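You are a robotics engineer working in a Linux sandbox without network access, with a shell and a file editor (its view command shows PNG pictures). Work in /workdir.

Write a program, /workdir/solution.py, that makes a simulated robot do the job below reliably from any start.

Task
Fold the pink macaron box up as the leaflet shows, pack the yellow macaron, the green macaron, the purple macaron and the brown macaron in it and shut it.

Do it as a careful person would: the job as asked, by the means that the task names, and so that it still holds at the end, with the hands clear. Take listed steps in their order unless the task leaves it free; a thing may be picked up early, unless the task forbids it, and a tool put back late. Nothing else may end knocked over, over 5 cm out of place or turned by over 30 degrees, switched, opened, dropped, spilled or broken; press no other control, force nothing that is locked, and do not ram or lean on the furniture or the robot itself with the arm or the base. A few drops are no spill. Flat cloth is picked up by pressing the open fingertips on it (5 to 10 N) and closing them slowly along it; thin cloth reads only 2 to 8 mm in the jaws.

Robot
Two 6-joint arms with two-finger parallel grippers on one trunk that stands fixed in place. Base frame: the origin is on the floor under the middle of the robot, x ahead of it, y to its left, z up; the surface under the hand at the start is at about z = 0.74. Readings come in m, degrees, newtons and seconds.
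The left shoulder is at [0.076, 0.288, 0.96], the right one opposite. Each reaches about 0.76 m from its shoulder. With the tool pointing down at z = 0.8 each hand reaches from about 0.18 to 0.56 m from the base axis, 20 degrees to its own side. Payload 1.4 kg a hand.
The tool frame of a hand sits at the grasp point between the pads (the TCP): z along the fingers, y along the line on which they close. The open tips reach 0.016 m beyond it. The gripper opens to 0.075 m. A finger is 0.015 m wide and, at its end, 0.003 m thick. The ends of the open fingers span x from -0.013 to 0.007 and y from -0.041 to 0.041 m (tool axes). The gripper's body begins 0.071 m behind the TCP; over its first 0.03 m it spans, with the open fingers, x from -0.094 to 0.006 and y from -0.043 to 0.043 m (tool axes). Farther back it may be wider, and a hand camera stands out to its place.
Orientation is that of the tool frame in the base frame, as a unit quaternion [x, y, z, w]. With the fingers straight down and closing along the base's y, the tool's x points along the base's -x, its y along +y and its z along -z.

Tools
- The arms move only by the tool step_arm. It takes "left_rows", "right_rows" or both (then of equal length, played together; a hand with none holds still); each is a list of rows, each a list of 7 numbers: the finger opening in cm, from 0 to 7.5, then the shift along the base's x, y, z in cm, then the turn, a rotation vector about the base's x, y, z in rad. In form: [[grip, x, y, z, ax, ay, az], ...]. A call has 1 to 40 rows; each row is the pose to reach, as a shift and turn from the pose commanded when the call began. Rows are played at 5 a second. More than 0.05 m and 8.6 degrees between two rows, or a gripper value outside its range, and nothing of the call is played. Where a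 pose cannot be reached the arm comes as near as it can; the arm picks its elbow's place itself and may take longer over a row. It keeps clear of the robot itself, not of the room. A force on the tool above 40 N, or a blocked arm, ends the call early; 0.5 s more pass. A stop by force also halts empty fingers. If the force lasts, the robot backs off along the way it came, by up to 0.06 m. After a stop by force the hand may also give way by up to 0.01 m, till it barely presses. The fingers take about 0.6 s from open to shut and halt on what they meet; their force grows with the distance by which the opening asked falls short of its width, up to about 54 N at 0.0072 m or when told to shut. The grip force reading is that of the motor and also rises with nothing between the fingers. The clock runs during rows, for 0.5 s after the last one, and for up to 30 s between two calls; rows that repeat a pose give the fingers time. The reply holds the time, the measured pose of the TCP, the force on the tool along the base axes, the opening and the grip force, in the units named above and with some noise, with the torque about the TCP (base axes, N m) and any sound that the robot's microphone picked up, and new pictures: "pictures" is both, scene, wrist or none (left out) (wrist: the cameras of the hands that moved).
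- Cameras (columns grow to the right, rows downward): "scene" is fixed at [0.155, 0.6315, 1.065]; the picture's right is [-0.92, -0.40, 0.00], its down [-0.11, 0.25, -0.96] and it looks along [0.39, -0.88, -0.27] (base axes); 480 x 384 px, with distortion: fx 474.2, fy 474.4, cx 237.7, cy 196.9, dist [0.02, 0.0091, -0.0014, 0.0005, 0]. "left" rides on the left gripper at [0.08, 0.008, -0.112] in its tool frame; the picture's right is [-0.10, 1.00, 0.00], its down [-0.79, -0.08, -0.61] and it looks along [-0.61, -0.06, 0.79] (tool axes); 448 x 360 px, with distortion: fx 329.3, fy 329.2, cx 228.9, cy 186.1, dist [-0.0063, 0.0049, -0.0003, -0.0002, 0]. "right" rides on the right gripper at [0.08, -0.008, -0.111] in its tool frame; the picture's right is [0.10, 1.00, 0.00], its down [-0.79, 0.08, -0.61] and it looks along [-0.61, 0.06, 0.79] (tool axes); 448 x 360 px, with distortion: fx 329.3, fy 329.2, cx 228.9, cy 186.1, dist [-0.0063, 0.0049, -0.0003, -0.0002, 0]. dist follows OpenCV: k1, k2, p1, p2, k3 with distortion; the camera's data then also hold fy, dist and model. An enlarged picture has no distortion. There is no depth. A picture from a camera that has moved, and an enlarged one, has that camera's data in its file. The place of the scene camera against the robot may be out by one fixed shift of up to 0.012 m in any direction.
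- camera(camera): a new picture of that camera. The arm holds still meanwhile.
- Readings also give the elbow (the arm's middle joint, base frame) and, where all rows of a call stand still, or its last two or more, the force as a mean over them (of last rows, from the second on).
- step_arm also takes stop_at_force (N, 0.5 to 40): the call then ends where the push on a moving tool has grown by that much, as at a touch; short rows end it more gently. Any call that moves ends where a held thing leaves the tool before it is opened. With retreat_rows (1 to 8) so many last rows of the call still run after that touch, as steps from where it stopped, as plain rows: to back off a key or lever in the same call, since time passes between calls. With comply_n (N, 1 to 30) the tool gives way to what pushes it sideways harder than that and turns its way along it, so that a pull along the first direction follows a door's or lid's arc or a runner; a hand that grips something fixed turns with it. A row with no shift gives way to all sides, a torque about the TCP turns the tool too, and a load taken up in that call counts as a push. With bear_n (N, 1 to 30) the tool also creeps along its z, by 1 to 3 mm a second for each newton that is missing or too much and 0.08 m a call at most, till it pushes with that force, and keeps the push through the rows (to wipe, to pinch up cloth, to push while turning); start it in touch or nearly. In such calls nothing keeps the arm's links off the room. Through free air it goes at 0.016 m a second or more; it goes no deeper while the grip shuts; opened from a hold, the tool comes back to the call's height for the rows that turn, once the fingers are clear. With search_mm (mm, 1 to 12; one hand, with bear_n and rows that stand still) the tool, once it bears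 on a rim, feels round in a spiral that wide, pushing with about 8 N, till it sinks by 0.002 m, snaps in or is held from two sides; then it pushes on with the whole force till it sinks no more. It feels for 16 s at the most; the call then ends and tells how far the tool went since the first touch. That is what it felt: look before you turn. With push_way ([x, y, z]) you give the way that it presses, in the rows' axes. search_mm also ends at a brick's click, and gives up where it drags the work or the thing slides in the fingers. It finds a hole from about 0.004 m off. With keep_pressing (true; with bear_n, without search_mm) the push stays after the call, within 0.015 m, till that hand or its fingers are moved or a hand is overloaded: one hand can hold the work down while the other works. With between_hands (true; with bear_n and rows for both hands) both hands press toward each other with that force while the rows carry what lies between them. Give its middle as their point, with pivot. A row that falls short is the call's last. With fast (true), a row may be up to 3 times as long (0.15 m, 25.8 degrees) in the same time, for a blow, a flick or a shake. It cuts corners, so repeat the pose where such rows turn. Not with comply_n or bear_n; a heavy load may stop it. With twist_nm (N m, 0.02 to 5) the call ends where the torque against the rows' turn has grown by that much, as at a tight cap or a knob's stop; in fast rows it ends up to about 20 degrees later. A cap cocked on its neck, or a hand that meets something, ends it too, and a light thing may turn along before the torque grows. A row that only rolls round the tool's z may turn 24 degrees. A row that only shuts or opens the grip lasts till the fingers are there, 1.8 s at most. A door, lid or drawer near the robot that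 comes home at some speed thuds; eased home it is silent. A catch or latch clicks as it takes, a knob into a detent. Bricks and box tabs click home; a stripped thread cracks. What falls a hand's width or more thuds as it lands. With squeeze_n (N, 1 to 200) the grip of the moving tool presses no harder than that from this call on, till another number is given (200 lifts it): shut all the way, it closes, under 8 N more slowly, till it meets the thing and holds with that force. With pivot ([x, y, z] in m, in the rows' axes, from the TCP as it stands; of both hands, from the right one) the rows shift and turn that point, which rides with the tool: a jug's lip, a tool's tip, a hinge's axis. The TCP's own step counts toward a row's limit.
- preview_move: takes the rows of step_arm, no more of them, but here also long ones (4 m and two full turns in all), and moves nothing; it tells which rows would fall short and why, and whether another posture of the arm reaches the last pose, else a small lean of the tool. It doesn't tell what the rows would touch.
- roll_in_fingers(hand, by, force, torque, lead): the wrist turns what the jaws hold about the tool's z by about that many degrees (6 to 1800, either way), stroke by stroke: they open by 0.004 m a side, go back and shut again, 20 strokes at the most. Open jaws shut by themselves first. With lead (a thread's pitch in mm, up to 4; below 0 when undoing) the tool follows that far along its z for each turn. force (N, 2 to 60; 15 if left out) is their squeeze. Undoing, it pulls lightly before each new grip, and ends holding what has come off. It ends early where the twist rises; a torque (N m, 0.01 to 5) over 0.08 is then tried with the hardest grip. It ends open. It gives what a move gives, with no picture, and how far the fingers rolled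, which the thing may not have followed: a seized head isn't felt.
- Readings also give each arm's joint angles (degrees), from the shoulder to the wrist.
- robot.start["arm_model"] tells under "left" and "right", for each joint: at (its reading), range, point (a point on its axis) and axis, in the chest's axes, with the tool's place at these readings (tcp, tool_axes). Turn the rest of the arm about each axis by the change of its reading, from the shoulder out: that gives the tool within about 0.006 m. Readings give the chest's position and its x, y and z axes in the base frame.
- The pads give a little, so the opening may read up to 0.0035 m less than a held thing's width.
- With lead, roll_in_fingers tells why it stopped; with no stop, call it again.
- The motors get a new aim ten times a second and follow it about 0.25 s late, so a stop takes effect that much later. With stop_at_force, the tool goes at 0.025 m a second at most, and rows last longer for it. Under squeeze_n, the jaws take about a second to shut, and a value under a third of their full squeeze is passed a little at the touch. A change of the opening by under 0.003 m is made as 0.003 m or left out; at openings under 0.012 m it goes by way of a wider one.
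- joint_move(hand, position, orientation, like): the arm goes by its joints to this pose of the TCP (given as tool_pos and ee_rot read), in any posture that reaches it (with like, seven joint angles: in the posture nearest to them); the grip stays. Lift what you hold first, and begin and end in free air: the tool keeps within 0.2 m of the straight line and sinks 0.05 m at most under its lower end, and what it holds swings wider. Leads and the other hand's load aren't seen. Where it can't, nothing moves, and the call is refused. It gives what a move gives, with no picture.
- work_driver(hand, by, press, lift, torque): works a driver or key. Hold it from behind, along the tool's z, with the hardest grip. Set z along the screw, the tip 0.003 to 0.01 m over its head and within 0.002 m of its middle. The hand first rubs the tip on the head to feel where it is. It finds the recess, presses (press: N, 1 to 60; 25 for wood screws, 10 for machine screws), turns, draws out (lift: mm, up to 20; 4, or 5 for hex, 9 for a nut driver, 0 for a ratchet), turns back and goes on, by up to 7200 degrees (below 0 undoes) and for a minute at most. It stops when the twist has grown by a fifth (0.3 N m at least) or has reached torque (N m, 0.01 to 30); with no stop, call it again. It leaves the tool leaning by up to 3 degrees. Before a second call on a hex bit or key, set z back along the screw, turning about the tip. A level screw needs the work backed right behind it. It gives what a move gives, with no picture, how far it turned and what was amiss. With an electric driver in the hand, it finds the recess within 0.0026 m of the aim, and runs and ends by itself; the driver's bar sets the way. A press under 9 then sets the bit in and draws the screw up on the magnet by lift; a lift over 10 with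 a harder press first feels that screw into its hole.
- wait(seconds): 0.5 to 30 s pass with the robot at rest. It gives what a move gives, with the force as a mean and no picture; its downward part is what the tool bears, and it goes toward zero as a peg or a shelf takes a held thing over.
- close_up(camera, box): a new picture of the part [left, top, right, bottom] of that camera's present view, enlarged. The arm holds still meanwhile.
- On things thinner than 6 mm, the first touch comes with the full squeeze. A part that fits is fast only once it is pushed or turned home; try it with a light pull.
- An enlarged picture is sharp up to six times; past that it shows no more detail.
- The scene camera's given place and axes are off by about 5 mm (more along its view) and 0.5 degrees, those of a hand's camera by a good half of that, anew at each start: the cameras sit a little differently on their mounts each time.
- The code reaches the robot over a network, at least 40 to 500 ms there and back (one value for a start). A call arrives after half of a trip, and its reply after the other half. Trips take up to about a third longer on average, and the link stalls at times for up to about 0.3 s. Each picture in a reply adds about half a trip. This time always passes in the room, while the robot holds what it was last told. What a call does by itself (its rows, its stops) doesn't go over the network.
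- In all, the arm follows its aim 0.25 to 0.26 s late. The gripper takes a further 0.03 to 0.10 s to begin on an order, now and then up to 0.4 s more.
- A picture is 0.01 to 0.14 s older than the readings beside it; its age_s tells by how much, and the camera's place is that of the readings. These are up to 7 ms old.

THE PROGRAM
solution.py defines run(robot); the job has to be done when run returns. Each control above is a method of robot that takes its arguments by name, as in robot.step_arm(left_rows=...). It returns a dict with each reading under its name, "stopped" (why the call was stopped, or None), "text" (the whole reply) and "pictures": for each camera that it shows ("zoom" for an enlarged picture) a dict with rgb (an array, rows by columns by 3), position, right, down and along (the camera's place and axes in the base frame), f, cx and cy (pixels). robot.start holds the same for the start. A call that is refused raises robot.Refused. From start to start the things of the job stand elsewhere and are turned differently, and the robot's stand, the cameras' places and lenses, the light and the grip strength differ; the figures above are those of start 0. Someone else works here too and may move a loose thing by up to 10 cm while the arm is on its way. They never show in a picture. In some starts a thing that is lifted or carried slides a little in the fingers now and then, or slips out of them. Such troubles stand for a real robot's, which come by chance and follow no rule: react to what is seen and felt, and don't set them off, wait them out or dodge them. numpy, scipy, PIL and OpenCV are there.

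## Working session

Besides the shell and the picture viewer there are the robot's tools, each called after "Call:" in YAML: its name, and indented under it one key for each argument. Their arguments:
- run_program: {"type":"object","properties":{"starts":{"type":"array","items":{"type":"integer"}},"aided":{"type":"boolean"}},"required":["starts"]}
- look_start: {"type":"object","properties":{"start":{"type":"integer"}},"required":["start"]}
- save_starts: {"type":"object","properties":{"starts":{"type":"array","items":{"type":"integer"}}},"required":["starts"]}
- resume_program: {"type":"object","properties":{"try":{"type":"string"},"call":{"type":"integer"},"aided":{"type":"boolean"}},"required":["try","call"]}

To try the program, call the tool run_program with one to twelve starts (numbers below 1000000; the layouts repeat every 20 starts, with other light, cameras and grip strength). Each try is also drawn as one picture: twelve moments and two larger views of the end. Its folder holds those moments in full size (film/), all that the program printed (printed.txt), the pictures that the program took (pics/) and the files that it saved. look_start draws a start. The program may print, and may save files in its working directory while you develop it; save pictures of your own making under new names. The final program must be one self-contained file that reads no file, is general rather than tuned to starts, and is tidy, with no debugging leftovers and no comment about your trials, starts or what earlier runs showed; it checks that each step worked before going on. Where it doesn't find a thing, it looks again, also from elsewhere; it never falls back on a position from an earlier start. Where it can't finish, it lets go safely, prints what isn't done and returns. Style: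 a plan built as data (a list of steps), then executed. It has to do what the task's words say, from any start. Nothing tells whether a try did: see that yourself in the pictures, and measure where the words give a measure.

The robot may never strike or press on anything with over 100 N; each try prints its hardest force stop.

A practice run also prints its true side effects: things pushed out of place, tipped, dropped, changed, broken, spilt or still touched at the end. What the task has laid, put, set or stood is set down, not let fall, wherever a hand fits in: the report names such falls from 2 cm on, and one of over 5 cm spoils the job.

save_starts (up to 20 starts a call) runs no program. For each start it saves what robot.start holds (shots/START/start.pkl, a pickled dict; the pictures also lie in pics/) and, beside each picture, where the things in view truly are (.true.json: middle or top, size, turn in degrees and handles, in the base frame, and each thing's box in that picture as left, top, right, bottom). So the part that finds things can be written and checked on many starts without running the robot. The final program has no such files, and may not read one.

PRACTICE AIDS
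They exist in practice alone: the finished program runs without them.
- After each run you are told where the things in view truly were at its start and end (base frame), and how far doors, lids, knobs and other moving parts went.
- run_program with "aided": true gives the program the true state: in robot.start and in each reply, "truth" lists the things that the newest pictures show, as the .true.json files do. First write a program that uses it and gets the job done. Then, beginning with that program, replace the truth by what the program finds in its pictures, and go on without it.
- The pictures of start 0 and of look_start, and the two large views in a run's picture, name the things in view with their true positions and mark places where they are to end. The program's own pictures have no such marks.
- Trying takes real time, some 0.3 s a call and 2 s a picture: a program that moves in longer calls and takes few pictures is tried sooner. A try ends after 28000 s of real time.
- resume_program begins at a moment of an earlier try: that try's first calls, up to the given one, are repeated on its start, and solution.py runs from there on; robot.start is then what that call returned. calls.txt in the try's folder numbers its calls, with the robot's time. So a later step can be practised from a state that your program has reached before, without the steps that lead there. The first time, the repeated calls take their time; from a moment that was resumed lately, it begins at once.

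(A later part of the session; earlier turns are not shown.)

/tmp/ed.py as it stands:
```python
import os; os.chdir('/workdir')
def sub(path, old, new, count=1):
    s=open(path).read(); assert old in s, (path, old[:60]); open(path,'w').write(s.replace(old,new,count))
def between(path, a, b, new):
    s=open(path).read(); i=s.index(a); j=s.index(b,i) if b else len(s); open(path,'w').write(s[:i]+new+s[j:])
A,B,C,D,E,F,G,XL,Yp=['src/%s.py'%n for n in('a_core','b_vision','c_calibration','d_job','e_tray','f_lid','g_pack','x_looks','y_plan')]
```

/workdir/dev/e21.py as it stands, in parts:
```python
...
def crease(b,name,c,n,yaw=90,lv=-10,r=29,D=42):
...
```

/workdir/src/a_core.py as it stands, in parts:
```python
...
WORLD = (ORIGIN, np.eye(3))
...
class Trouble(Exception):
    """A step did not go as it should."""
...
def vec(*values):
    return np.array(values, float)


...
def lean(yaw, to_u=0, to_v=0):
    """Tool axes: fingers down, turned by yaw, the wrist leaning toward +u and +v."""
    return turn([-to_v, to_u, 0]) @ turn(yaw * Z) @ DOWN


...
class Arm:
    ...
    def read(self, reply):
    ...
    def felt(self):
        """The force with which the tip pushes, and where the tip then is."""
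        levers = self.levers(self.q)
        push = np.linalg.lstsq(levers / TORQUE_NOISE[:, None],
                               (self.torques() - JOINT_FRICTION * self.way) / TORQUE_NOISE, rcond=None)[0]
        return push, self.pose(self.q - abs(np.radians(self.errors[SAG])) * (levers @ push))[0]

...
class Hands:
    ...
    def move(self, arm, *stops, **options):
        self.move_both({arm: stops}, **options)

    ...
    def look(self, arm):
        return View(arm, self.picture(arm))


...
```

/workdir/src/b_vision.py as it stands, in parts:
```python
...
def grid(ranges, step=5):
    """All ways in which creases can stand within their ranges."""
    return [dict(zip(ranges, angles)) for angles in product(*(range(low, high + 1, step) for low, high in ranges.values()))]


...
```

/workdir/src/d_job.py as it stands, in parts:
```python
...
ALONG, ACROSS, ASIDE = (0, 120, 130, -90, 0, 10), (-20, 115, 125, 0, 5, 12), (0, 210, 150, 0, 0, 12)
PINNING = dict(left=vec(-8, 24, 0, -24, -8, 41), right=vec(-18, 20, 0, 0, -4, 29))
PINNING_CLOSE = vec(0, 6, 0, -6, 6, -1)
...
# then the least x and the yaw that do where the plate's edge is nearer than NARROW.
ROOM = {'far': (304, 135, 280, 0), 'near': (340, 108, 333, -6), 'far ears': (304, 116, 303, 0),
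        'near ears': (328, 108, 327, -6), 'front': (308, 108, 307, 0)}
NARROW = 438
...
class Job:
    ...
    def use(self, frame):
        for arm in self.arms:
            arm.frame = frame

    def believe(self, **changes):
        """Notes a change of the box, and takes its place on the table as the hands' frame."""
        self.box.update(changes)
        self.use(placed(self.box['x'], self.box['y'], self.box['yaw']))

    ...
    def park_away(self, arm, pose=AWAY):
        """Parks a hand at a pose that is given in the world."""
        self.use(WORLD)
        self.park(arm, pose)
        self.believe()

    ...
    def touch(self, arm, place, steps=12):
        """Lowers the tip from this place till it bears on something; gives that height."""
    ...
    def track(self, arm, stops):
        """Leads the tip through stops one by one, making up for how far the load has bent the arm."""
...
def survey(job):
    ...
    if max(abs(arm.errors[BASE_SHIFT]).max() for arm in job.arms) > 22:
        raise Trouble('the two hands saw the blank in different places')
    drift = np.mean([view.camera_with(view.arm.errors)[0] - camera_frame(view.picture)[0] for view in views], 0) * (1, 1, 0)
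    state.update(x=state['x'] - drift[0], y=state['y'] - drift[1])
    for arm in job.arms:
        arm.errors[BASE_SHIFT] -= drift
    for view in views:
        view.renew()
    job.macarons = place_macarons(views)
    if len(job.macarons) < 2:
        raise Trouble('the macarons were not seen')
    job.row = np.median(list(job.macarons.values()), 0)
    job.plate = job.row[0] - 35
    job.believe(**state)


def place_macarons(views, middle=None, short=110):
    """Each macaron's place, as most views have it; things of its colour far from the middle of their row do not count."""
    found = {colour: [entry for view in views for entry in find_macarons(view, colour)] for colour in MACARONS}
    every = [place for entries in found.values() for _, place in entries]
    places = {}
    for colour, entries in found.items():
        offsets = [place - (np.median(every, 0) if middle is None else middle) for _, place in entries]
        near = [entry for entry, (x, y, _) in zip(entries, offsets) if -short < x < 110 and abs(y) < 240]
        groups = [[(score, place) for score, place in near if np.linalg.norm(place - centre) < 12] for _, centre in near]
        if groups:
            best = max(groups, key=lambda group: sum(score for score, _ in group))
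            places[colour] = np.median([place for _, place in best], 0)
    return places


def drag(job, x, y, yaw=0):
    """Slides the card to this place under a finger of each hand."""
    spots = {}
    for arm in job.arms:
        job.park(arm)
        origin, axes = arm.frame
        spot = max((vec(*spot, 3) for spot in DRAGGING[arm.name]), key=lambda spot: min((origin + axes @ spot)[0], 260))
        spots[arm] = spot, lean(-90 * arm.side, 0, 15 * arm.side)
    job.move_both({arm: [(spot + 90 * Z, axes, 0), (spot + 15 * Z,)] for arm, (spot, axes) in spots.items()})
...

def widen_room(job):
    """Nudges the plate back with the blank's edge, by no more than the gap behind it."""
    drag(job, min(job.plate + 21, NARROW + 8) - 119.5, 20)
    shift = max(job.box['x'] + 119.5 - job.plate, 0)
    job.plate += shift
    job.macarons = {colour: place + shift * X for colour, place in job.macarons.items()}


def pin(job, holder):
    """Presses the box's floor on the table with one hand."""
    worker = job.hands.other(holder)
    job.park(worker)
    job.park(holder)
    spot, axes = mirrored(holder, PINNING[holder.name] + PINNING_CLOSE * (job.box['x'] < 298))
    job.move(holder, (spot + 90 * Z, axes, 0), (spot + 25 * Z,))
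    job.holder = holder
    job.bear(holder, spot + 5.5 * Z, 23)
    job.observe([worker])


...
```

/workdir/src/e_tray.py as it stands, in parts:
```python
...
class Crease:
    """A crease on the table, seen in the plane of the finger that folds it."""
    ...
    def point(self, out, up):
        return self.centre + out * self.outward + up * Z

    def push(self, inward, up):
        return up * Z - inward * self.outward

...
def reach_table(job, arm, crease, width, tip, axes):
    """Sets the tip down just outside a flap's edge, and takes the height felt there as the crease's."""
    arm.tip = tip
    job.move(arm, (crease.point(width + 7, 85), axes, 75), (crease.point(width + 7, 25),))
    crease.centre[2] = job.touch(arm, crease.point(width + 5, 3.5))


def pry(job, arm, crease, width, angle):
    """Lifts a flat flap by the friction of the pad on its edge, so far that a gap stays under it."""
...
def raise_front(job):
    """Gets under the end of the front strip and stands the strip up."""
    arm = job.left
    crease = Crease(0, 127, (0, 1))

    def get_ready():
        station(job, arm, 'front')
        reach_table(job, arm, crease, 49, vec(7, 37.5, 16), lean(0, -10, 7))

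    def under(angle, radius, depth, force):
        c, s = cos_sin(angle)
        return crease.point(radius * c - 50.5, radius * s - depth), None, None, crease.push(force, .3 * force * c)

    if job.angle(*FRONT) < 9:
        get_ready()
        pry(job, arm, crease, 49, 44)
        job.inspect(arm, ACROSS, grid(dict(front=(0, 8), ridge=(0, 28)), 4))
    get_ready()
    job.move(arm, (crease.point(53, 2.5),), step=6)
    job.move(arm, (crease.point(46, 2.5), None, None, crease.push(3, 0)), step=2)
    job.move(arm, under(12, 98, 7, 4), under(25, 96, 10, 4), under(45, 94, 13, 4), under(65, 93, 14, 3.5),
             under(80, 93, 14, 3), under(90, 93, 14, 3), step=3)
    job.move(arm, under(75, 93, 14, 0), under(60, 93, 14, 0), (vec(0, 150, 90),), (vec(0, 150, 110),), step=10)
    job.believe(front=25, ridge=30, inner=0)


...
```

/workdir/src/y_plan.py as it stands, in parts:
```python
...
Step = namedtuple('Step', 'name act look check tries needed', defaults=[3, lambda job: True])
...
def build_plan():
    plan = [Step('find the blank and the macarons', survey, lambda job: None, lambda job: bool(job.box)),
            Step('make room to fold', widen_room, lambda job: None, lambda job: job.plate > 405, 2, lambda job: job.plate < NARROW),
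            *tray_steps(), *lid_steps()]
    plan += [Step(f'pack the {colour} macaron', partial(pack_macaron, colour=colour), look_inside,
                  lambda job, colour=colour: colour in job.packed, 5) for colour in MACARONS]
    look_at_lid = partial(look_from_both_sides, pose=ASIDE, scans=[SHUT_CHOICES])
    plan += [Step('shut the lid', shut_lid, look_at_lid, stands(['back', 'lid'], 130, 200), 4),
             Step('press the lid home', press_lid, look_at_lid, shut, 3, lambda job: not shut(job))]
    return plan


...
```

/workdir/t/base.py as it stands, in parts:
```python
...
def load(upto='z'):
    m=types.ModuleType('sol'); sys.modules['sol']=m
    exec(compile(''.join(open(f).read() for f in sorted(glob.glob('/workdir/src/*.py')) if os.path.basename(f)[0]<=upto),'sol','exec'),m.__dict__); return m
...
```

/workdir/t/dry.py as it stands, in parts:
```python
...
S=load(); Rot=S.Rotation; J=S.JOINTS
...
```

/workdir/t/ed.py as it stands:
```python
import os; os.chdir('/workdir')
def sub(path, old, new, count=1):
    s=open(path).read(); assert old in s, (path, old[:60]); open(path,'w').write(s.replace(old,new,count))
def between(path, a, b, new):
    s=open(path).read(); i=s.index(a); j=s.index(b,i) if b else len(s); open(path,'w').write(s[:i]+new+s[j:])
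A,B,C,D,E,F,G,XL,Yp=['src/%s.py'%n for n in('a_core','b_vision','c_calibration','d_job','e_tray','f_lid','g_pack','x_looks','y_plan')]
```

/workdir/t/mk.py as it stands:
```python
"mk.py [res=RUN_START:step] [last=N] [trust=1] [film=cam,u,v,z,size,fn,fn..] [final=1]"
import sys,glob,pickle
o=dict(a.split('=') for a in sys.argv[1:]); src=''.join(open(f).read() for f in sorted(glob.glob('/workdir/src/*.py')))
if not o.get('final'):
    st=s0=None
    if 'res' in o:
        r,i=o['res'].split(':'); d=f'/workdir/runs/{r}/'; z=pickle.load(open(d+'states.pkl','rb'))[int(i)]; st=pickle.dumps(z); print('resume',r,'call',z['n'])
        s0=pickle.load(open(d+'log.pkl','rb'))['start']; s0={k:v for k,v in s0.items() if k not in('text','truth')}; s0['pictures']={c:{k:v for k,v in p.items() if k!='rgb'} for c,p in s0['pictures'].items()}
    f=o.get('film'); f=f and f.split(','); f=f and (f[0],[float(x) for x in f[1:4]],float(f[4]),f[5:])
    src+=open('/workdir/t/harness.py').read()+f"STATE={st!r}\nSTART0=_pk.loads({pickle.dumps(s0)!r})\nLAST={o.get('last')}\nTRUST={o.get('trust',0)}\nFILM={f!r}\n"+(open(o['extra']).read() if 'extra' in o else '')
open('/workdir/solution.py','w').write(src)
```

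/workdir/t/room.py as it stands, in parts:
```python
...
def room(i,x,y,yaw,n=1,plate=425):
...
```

View /tmp/g.png

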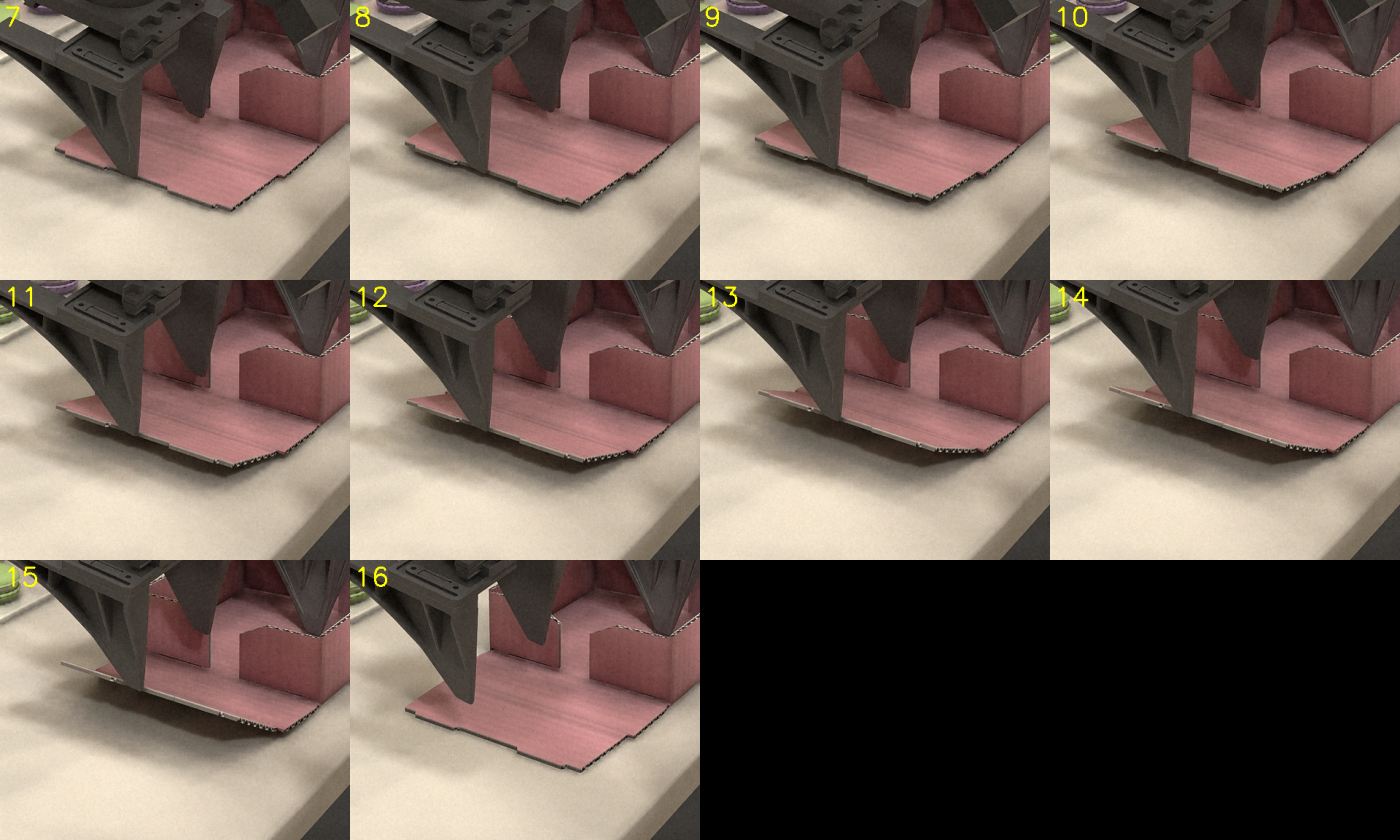

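```bash
cd /workdir; cat > /tmp/s.py <<'EOF'
import pickle,glob,sys
for d in sorted(glob.glob('/workdir/runs/08[5-9]_*')):
    try: L=pickle.load(open(d+'/log.pkl','rb'))
    except Exception: continue
    o=[x for x in L['obs'] if x['step'] in('raise the front wall','crease the top of the front wall') and x['args']]
    print(d[-11:],' | '.join(x['step'][0]+' %.0f,%.0f,%.0f'%tuple(x['truth'].get(k,0) for k in('front','ridge','inner'))+'(%.0f)'%sum(x['after'].get(k,0) for k in('front','ridge','inner')) for x in o))
EOF
python3 /tmp/s.py
```

```text
085_start42 r -0,1,-0(8) | r -0,2,0(5) | r -0,8,0(6) | r 26,35,1(60) | c 26,58,2(104)
085_start45 r -0,7,0(8) | r 24,36,1(60) | c 29,50,5(100)
085_start46 r -0,4,-0(11) | r 23,35,1(58) | c 26,52,6(97)
085_start47 r -0,6,-0(4) | r 25,36,1(60) | c 26,60,1(89)
085_start50 r -0,5,-0(9) | r 24,35,1(58) | c 26,54,1(99)
085_start51 r -0,2,-0(1) | r -0,11,-2(6) | r -0,17,1(13) | r 33,24,1(54) | c 26,57,1(99)
086_start42 
087_start40 r 0,0,0(8) | r 1,1,1(2) | r -0,3,0(2) | r 23,37,1(60) | c 26,51,7(104)
087_start43 r -0,7,1(12) | r 26,33,4(60) | c 26,54,4(95)
087_start44 r -0,7,-0(10) | r 25,34,1(58) | c 26,57,1(109)
087_start48 r -0,7,1(10) | r 26,32,4(60) | c 26,60,1(89)
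087_start49 r -0,7,0(10) | r 25,35,1(59) | c 26,60,1(86)
087_start52 r -0,0,-0(1) | r -0,1,1(0) | r 0,1,-0(-0) | r -0,2,0(1) | r -0,5,0(3) | r 23,36,1(58) | c 26,58,1(87)
088_start53 r -0,7,2(13) | r 25,32,5(60) | c 27,55,3(87)
088_start54 r 0,-0,-0(8) | r 0,1,1(2) | r 0,1,-0(1) | r 10,34,-1(41) | c 26,50,7(93)
088_start55 r 0,0,-0(1) | r -0,0,-0(3) | r -0,4,-0(0) | r 24,34,1(56) | c 26,57,1(104)
088_start57 r -0,5,-0(8) | r 22,37,1(59) | c 26,50,7(104)
088_start58 r 0,-0,-0(8) | r 0,-0,-0(-0) | r 0,-0,-0(-2) | r 0,-0,-0(-1) | r -0,2,-0(-2) | r 0,2,0(1) | r -0,6,0(3) | r 24,35,1(58) | c 26,57,1(102)
088_start59 
089_start41 r -0,7,2(10) | r 26,33,4(60) | c 24,56,2(98)
089_start52 r 0,-0,0(7) | r 0,-0,0(0) | r 0,0,0(-0) | r -0,0,0(0) | r 0,-0,-0(-3) | r -0,0,0(0) | r 0,-0,0(-0) | r 0,-0,0(0) | r 0,-0,-0(-3) | r 0,-0,-0(0) | r 0,-0,0(-2) | r -0,0,1(0)
089_start56 
089_start59 r -0,6,-0(9) | r 24,35,1(59) | c 26,57,2(105)
```

```bash
cd /workdir/t; cat > /tmp/e.py <<'EOF'
exec(open('/workdir/t/ed.py').read())
sub(D,"'far': (304, 135, 280, 0)","'far': (304, 139, 270, 0)")
between(D,"def widen_room(job):","def pin(job, holder)","")
sub(D,'''    job.macarons = place_macarons(views)
    if len(job.macarons) < 2:
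        raise Trouble('the macarons were not seen')
    job.row = np.median(list(job.macarons.values()), 0)
    job.plate = job.row[0] - 35
    job.believe(**state)
''','''    note_macarons(job, views)
    job.believe(**state)


def note_macarons(job, views):
    """Notes where the macarons lie, the middle of their row, and the near edge of the plate under it."""
    seen = place_macarons(views, job.row)
    if len(seen) < 2:
        raise Trouble('the macarons were not seen')
    job.macarons.update(seen)
    job.row = np.median(list(seen.values()), 0)
    job.plate = job.row[0] - 35
''')
sub(D,"def place_macarons(views, middle=None, short=110)","def place_macarons(views, middle, short=110)")
sub(D,'''def drag(job, x, y, yaw=0):''','''def nudge_plate(job):
    """Slides the plate back with a fingertip, across the small gap behind it."""
    arm = job.left if job.row[1] > 0 else job.right
    place = vec(job.plate - 16, job.row[1], 0)
    job.use(WORLD)
    job.move(arm, (place + 110 * Z, lean(-90 * arm.side, -10, 15 * arm.side), 0), (place + 18 * Z,))
    place[2] = job.touch(arm, place + 5.5 * Z) + 1.5
    job.track(arm, [(place + way * X, None, None, np.clip(way / 6, 0, 3) * X) for way in range(3, 34, 5)])
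    job.move(arm, (arm.felt()[1],), (arm.felt()[1] + vec(-12, 0, 6),), step=6)
    job.believe()


def look_at_plate(job):
    views = []
    for arm in job.arms:
        job.park_away(arm, (job.plate - 90, max(arm.side * job.row[1] + 60, 140), 180, 0, 0, 10))
        views.append(job.hands.look(arm))
    note_macarons(job, views)


def drag(job, x, y, yaw):''')
sub(Yp,"Step('make room to fold', widen_room, lambda job: None, lambda job: job.plate > 405, 2, lambda job: job.plate < NARROW)",
 "Step('make room to fold', nudge_plate, look_at_plate, lambda job: job.plate > 408, 2, lambda job: job.plate < NARROW)")
sub(E,"crease = Crease(0, 127, (0, 1))","crease = Crease(0, 114, (0, 1))")
sub(E,"reach_table(job, arm, crease, 49, vec(7, 37.5, 16)","reach_table(job, arm, crease, 62, vec(7, 37.5, 16)")
sub(E,"radius * c - 50.5","radius * c - 37.5")
sub(E,"pry(job, arm, crease, 49, 44)","pry(job, arm, crease, 62, 44)")
sub(E,"(crease.point(53, 2.5),), step=6)\n    job.move(arm, (crease.point(46, 2.5), None, None, crease.push(3, 0))","(crease.point(66, 2.5),), step=6)\n    job.move(arm, (crease.point(59, 2.5), None, None, crease.push(3, 0))")
sub(E,"grid(dict(front=(0, 8), ridge=(0, 28)), 4)","grid(dict(front=(0, 8), ridge=(0, 32)), 4)")
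EOF
python3 /tmp/e.py; python3 mk.py res=089_start52:8 last=13 film=scene,0,130,20,220,pry
```

```text
resume 089_start52 call 331
```

Call:
resume_program:
  try: "089_start52"
  call: 331
  aided: true

```text
start 52: the program ran to its end; ended at 752 s after 96 calls; force stops 0; side effects: mac box is still touched; picture: runs/091_start52/film.png
truly, at the start (base frame, m): pink macaron box middle [0.391, 0.002, 0.741], turned 163.0 degrees; macaron middle [0.586, 0.148, 0.757], turned 91.0 degrees; pink macaron box inside top [0.39, 0.001, 0.743], turned 163.0 degrees; macaron middle [0.588, 0.068, 0.757], turned 131.0 degrees; macaron middle [0.59, -0.012, 0.757], turned 171.0 degrees; macaron middle [0.591, -0.092, 0.757], turned -149.0 degrees; pink macaron box back wall middle [0.362, -0.094, 0.741], turned to -0.0 degrees (shut 90.0, open 0.0); pink macaron box lid middle [0.335, -0.186, 0.741], turned to -0.0 degrees (shut 90.0, open 0.0); pink macaron box right back ear middle [0.271, -0.066, 0.741], turned to 0.0 degrees (shut 90.0, open 0.0); pink macaron box right lid wing middle [0.252, -0.164, 0.741], turned to 0.0 degrees (shut 90.0, open 0.0); pink macaron box left lid wing middle [0.415, -0.213, 0.741], turned to 0.0 degrees (shut 90.0, open 0.0); pink macaron box left back ear middle [0.454, -0.121, 0.741], turned to 0.0 degrees (shut 90.0, open 0.0); pink macaron box right side middle [0.299, 0.03, 0.741], turned to -0.0 degrees (shut 90.0, open 0.0); pink macaron box lid flap middle [0.308, -0.273, 0.741], turned to 0.0 degrees (shut 90.0, open 0.0); pink macaron box right front ear middle [0.329, 0.128, 0.741], turned to -0.0 degrees (shut 90.0, open 0.0); pink macaron box left side middle [0.482, -0.025, 0.741], turned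 to -0.0 degrees (shut 90.0, open 0.0)
truly, at the end (base frame, m): pink macaron box middle [0.359, 0.01, 0.741], turned 179.0 degrees; macaron middle [0.586, 0.148, 0.757], turned 91.0 degrees; pink macaron box inside top [0.359, 0.008, 0.743], turned 179.0 degrees; macaron middle [0.588, 0.068, 0.757], turned 131.0 degrees; macaron middle [0.59, -0.012, 0.757], turned 171.0 degrees; macaron middle [0.591, -0.092, 0.757], turned -149.0 degrees; pink macaron box right back ear middle [0.314, -0.062, 0.765], turned to 90.7 degrees (shut 90.0, open 0.0); pink macaron box right side middle [0.288, 0.011, 0.766], turned to 91.0 degrees (shut 90.0, open 0.0); pink macaron box back wall middle [0.357, -0.091, 0.742], turned to 0.2 degrees (shut 90.0, open 0.0); pink macaron box left back ear middle [0.402, -0.067, 0.766], turned to 85.1 degrees (shut 90.0, open 0.0); pink macaron box left side middle [0.431, 0.008, 0.766], turned to 89.4 degrees (shut 90.0, open 0.0); pink macaron box inner wall middle [0.361, 0.079, 0.767], turned to 97.4 degrees (shut 90.0, open 0.0); pink macaron box wall top middle [0.361, 0.083, 0.79], turned to 81.7 degrees (shut 90.0, open 0.0); pink macaron box right front ear middle [0.319, 0.084, 0.765], turned to 89.6 degrees (shut 90.0, open 0.0); pink macaron box front wall middle [0.361, 0.086, 0.766], turned to 89.5 degrees (shut 90.0, open 0.0); pink macaron box left front ear middle [0.404, 0.082, 0.766], turned to 89.6 degrees (shut 90.0, open 0.0)
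truly, parts that move: pink macaron box back wall turns from 90 (shut) to 0 (open) degrees: -0 at the start, -0 to 0.2 on the way, 0.2 at the end; pink macaron box lid turns from 90 (shut) to 0 (open) degrees: -0 at the start, -0 to -0 on the way, -0 at the end; pink macaron box right back ear turns from 90 (shut) to 0 (open) degrees: 0 at the start, 0 to 90.8 on the way, 90.7 at the end; pink macaron box right lid wing turns from 90 (shut) to 0 (open) degrees: 0 at the start, 0 to 0 on the way, 0 at the end; pink macaron box left lid wing turns from 90 (shut) to 0 (open) degrees: 0 at the start, 0 to 0 on the way, 0 at the end; pink macaron box left back ear turns from 90 (shut) to 0 (open) degrees: 0 at the start, 0 to 85.2 on the way, 85.1 at the end; pink macaron box right side turns from 90 (shut) to 0 (open) degrees: -0 at the start, -0 to 91.2 on the way, 91 at the end; pink macaron box lid flap turns from 90 (shut) to 0 (open) degrees: 0 at the start, 0 to 0 on the way, 0 at the end
 | x=359 y=10 yaw=-1 nbe=91 fbe=85 nea=91 nfe=90 far=89 rid=82 fro=90 inn=97 ffe=90
```

```bash
cd /workdir/t; ./lf 091 pry | cut -c1-140 | sed -n '9,50p'
```

```text
352 l aim [0 175 -1.5] off [0.7 -0.2 1.1] felt [2 -2 -5] ff [0 -3 0] w74.6 g1 T1.3 film 6 
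354 l aim [-0 175 -0.5] off [2.6 -1.6 2.3] felt [-3 -10 1] ff [0 -16 -3] w75.0 g2 T-0.7
354 r aim [-17.6 -24.5 3.4] off [-4.9 5.2 2.4] felt [0 5 -24] ff [0 7.2 -26 ] w0.0 g39 T8.6 film 7 fro=1
356 l aim [-0 174.8 5.1] off [2.6 -1.3 1.3] felt [-3 -11 1] ff [0 -15.9 -1.6] w75.0 g2 T-1.2 film 8 x=360 y=9 rid=1 fro=3 inn=1
358 l aim [-0 174.4 7.5] off [2 -1.3 1.8] felt [-1 -11 1] ff [0 -15.8 -0.8] w75.0 g2 T-1.3 film 9 rid=3 inn=2
360 l aim [-0 173.6 10.9] off [0.2 -0.3 1.7] felt [0 -12 0] ff [0 -15.6 0.1] w75.0 g2 T-1.5 film 10 rid=5 inn=4
362 l aim [-0 172.7 14.8] off [0.5 -0.2 2.1] felt [0 -12 -1] ff [0 -15.4 -0.4] w75.0 g2 T-1.1 film 11 rid=6 fro=4 inn=6
364 l aim [-0 171.4 18.4] off [-0.1 0.2 0.6] felt [2 -11 1] ff [0 -15.1 -1.4] w75.0 g2 T-1.7 film 12 rid=8 inn=7
366 l aim [-0 169.8 23.6] off [0.3 -0.5 1.1] felt [0 -11 -0] ff [0 -14.6 -2.5] w75.0 g2 T-1.2 film 13 rid=11 inn=11
368 l aim [-0 167.9 27.5] off [3.1 -0.2 0.3] felt [-3 -10 -1] ff [0 -14.1 -3.5] w75.0 g2 T-0.2 film 14 rid=12 fro=4 inn=12
370 l aim [-0 165.6 32.1] off [0.9 0.9 -0.4] felt [0 -10 -0] ff [0 -13.5 -4.5] w75.0 g2 T-1.1 film 15 rid=14 fro=5 inn=13
372 l aim [-0 162.9 36.8] off [0.1 1 0.2] felt [1 -10 -1] ff [0 -12.8 -5.5] w75.0 g2 T-0.9 film 16 rid=17 fro=7 inn=14
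374 l aim [-0 159.8 40.4] off [1.1 -1.8 -0.3] felt [0 -8 -2] ff [0 -12 -6.6] w75.0 g2 T-0.5 film 17 rid=30 fro=2
376 l aim [0 189 40.5] off [0.3 -0 1.1] felt [-4 1 3] w74.6 g0 T0.4
376 r aim [-17.6 -24.5 3.4] off [-8.3 3.3 1.6] felt [1 3 -24] ff [0 0 -23] w0.0 g38 T8.7 film 18 rid=10 inn=-1
380 OBS 0 203 0.97 x=357(360) y=15(9) yaw=-2(-1) fbe=88(85) nfe=93(90) fro=6(0) rid=2(10) 0s
381 reach_table l aim [0 183 24.5] off [-0.6 1.2 -0.6] felt [-0 1 0] w74.6 g0 T0.5
388 raise_front l aim [-0 180 1.8] off [1.8 -0.4 1.4] felt [-0 -1 2] w74.6 g0 T-1.0
389 raise_front l aim [-0 173 1.8] off [-2.6 3.1 -0.3] felt [3 -5 -3] ff [0 -3 0] w75.0 g2 T-0.4
391 raise_front l aim [-0 76.5 78.3] off [-4.5 1.2 0.1] felt [5 -5 -3] ff [0 -3 0] w74.6 g1 T-0.4
392 raise_front l aim [-0 150 110] off [0.8 0.9 0.3] felt [0 -1 2] w74.6 g0 T-1.1
395 OBS 1 232 0.96 x=359(360) y=16(9) yaw=-2(-1) fbe=88(85) fro=30(25) rid=24(32) 1s
395 == 9 crease the top of the front wall t=676
397 lift_wall l aim [0 170 105] off [-0.5 0.2 -1.2] felt [2 0 -1] w56.8 g0 T-0.1
398 lift_wall l aim [-0 115 49] off [0.7 -0 -0.8] felt [1 2 -3] w72.8 g0 T0.4
399 crease_ridge l aim [-4 53.5 43 ] off [-2.7 -3.1 7.7] felt [2 -5 -11] ff [0 -4 0] w51.5 g1 T3.0
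400 crease_ridge l aim [-4 72 52] off [3.9 -4.2 -0.2] felt [-5 1 3] ff [0 -4 2] w11.1 g1 T-0.2
401 crease_ridge l aim [-4 76.5 52.1] off [2.7 -0.6 -0.4] felt [-3 -1 1] ff [0 -3 0] w2.7 g14 T0.3
402 crease_ridge l aim [-4 123.2 4.1] off [-0.5 0.2 2.3] felt [-0 2 -16] ff [0 0 -12] w2.7 g14 T5.0
403 crease_ridge l aim [-4 113.3 88.8] off [0.9 0.8 -0.3] felt [-0 0 1] w24.8 g0 T-0.7
406 OBS 2 197 0.77 x=358(360) y=15(9) yaw=-2(-1) fbe=88(85) fro=22(26) rid=70(58) inn=-4(2) 1s
406 == 10 set the far side upright t=706
408 square_side l aim [72 40 36] off [5 0.3 -1.1] felt [-6 1 4] ff [-3 0 0] w60.2 g1 T-0.0
409 square_side l aim [92 40 36] off [0.7 0.6 -0.5] felt [5 -2 -2] w60.0 g0 T-0.7
412 OBS 3 281 0.83 x=359(360) y=17(9) yaw=-2(-1) fbe=88(85) fro=25(26) rid=63(58) inn=2(2) 0s
412 == 11 set the near side upright t=720
412 == 12 roll the inner wall into its slots t=720
414 lift_wall l aim [0 170 105] off [0.1 0.3 -2.8] felt [-3 -0 -0] w56.3 g0 T0.3
415 lift_wall l aim [-0 115 49] off [2.1 0.2 -1.6] felt [-1 3 -2] w72.9 g0 T0.8
416 roll_front l aim [-0 68 65] off [2.5 1.6 -4.4] felt [-3 -2 5] ff [0 -4 0] w73.1 g1 T-1.0
417 track l aim [-0 66 57.5] off [0.2 -0 -0.1] felt [1 -1 4] ff [0 -4.5 0 ] w59.7 g0 T-1.2
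418 track l aim [-0.1 64.5 51.6] off [0.9 -1.3 2.2] felt [-0 -2 3] ff [0 -4.5 0 ] w51.9 g0 T-0.8
```

```bash
cd /workdir/t; sed -i 's/pry(job, arm, crease, 62, 44)/pry(job, arm, crease, 62, 50)/' ../src/e_tray.py; cat > /tmp/r1.py <<'EOF'
import sys; sys.argv=['x']; sys.path.insert(0,'/workdir/t')
from room import *
for pose in [(-18,20,0,0,-4,29),(-18,26,0,-6,2,28),(-18,26,0,0,-4,33),(-18,24,0,0,-4,36),(-18,20,0,-10,0,34)]:
    S.PINNING['right']=S.vec(*pose); print(pose)
    for i,x in ((9,305),(9,355),(12,305)): room(i,x,20,0,plate=421)
EOF
python3 /tmp/r1.py 2>&1 | cut -c1-200
```

```text
(-18, 20, 0, 0, -4, 29)
9 (305, 20, 0) links=2@crease_ridge:12
9 (355, 20, 0) links=1@crease_ridge:12
12 (305, 20, 0) 
(-18, 26, 0, -6, 2, 28)
9 (305, 20, 0) links=-4@crease_ridge:12
9 (355, 20, 0) links=-6@crease_ridge:12
12 (305, 20, 0) 
(-18, 26, 0, 0, -4, 33)
9 (305, 20, 0) 
9 (355, 20, 0) 
12 (305, 20, 0) 
(-18, 24, 0, 0, -4, 36)
9 (305, 20, 0) lowr=3@bear:4
9 (355, 20, 0) lowr=1@bear:4
12 (305, 20, 0) lowr=3@bear:4
(-18, 20, 0, -10, 0, 34)
9 (305, 20, 0) 
9 (355, 20, 0) links=3@crease_ridge:12
12 (305, 20, 0) 
```

```bash
cd /workdir/t; sed -i 's/right=vec(-18, 20, 0, 0, -4, 29)/right=vec(-18, 21, 0, 0, -4, 32)/' ../src/d_job.py; python3 room.py 9 305,20,0 355,20,0; python3 room.py 6 305,20,0;  python3 room.py 7 340,20,0; python3 mk.py
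```

```text
9 (305, 20, 0) 
9 (355, 20, 0) 
6 (305, 20, 0) 
7 (340, 20, 0) elbowl=4@fold_ear:20
```

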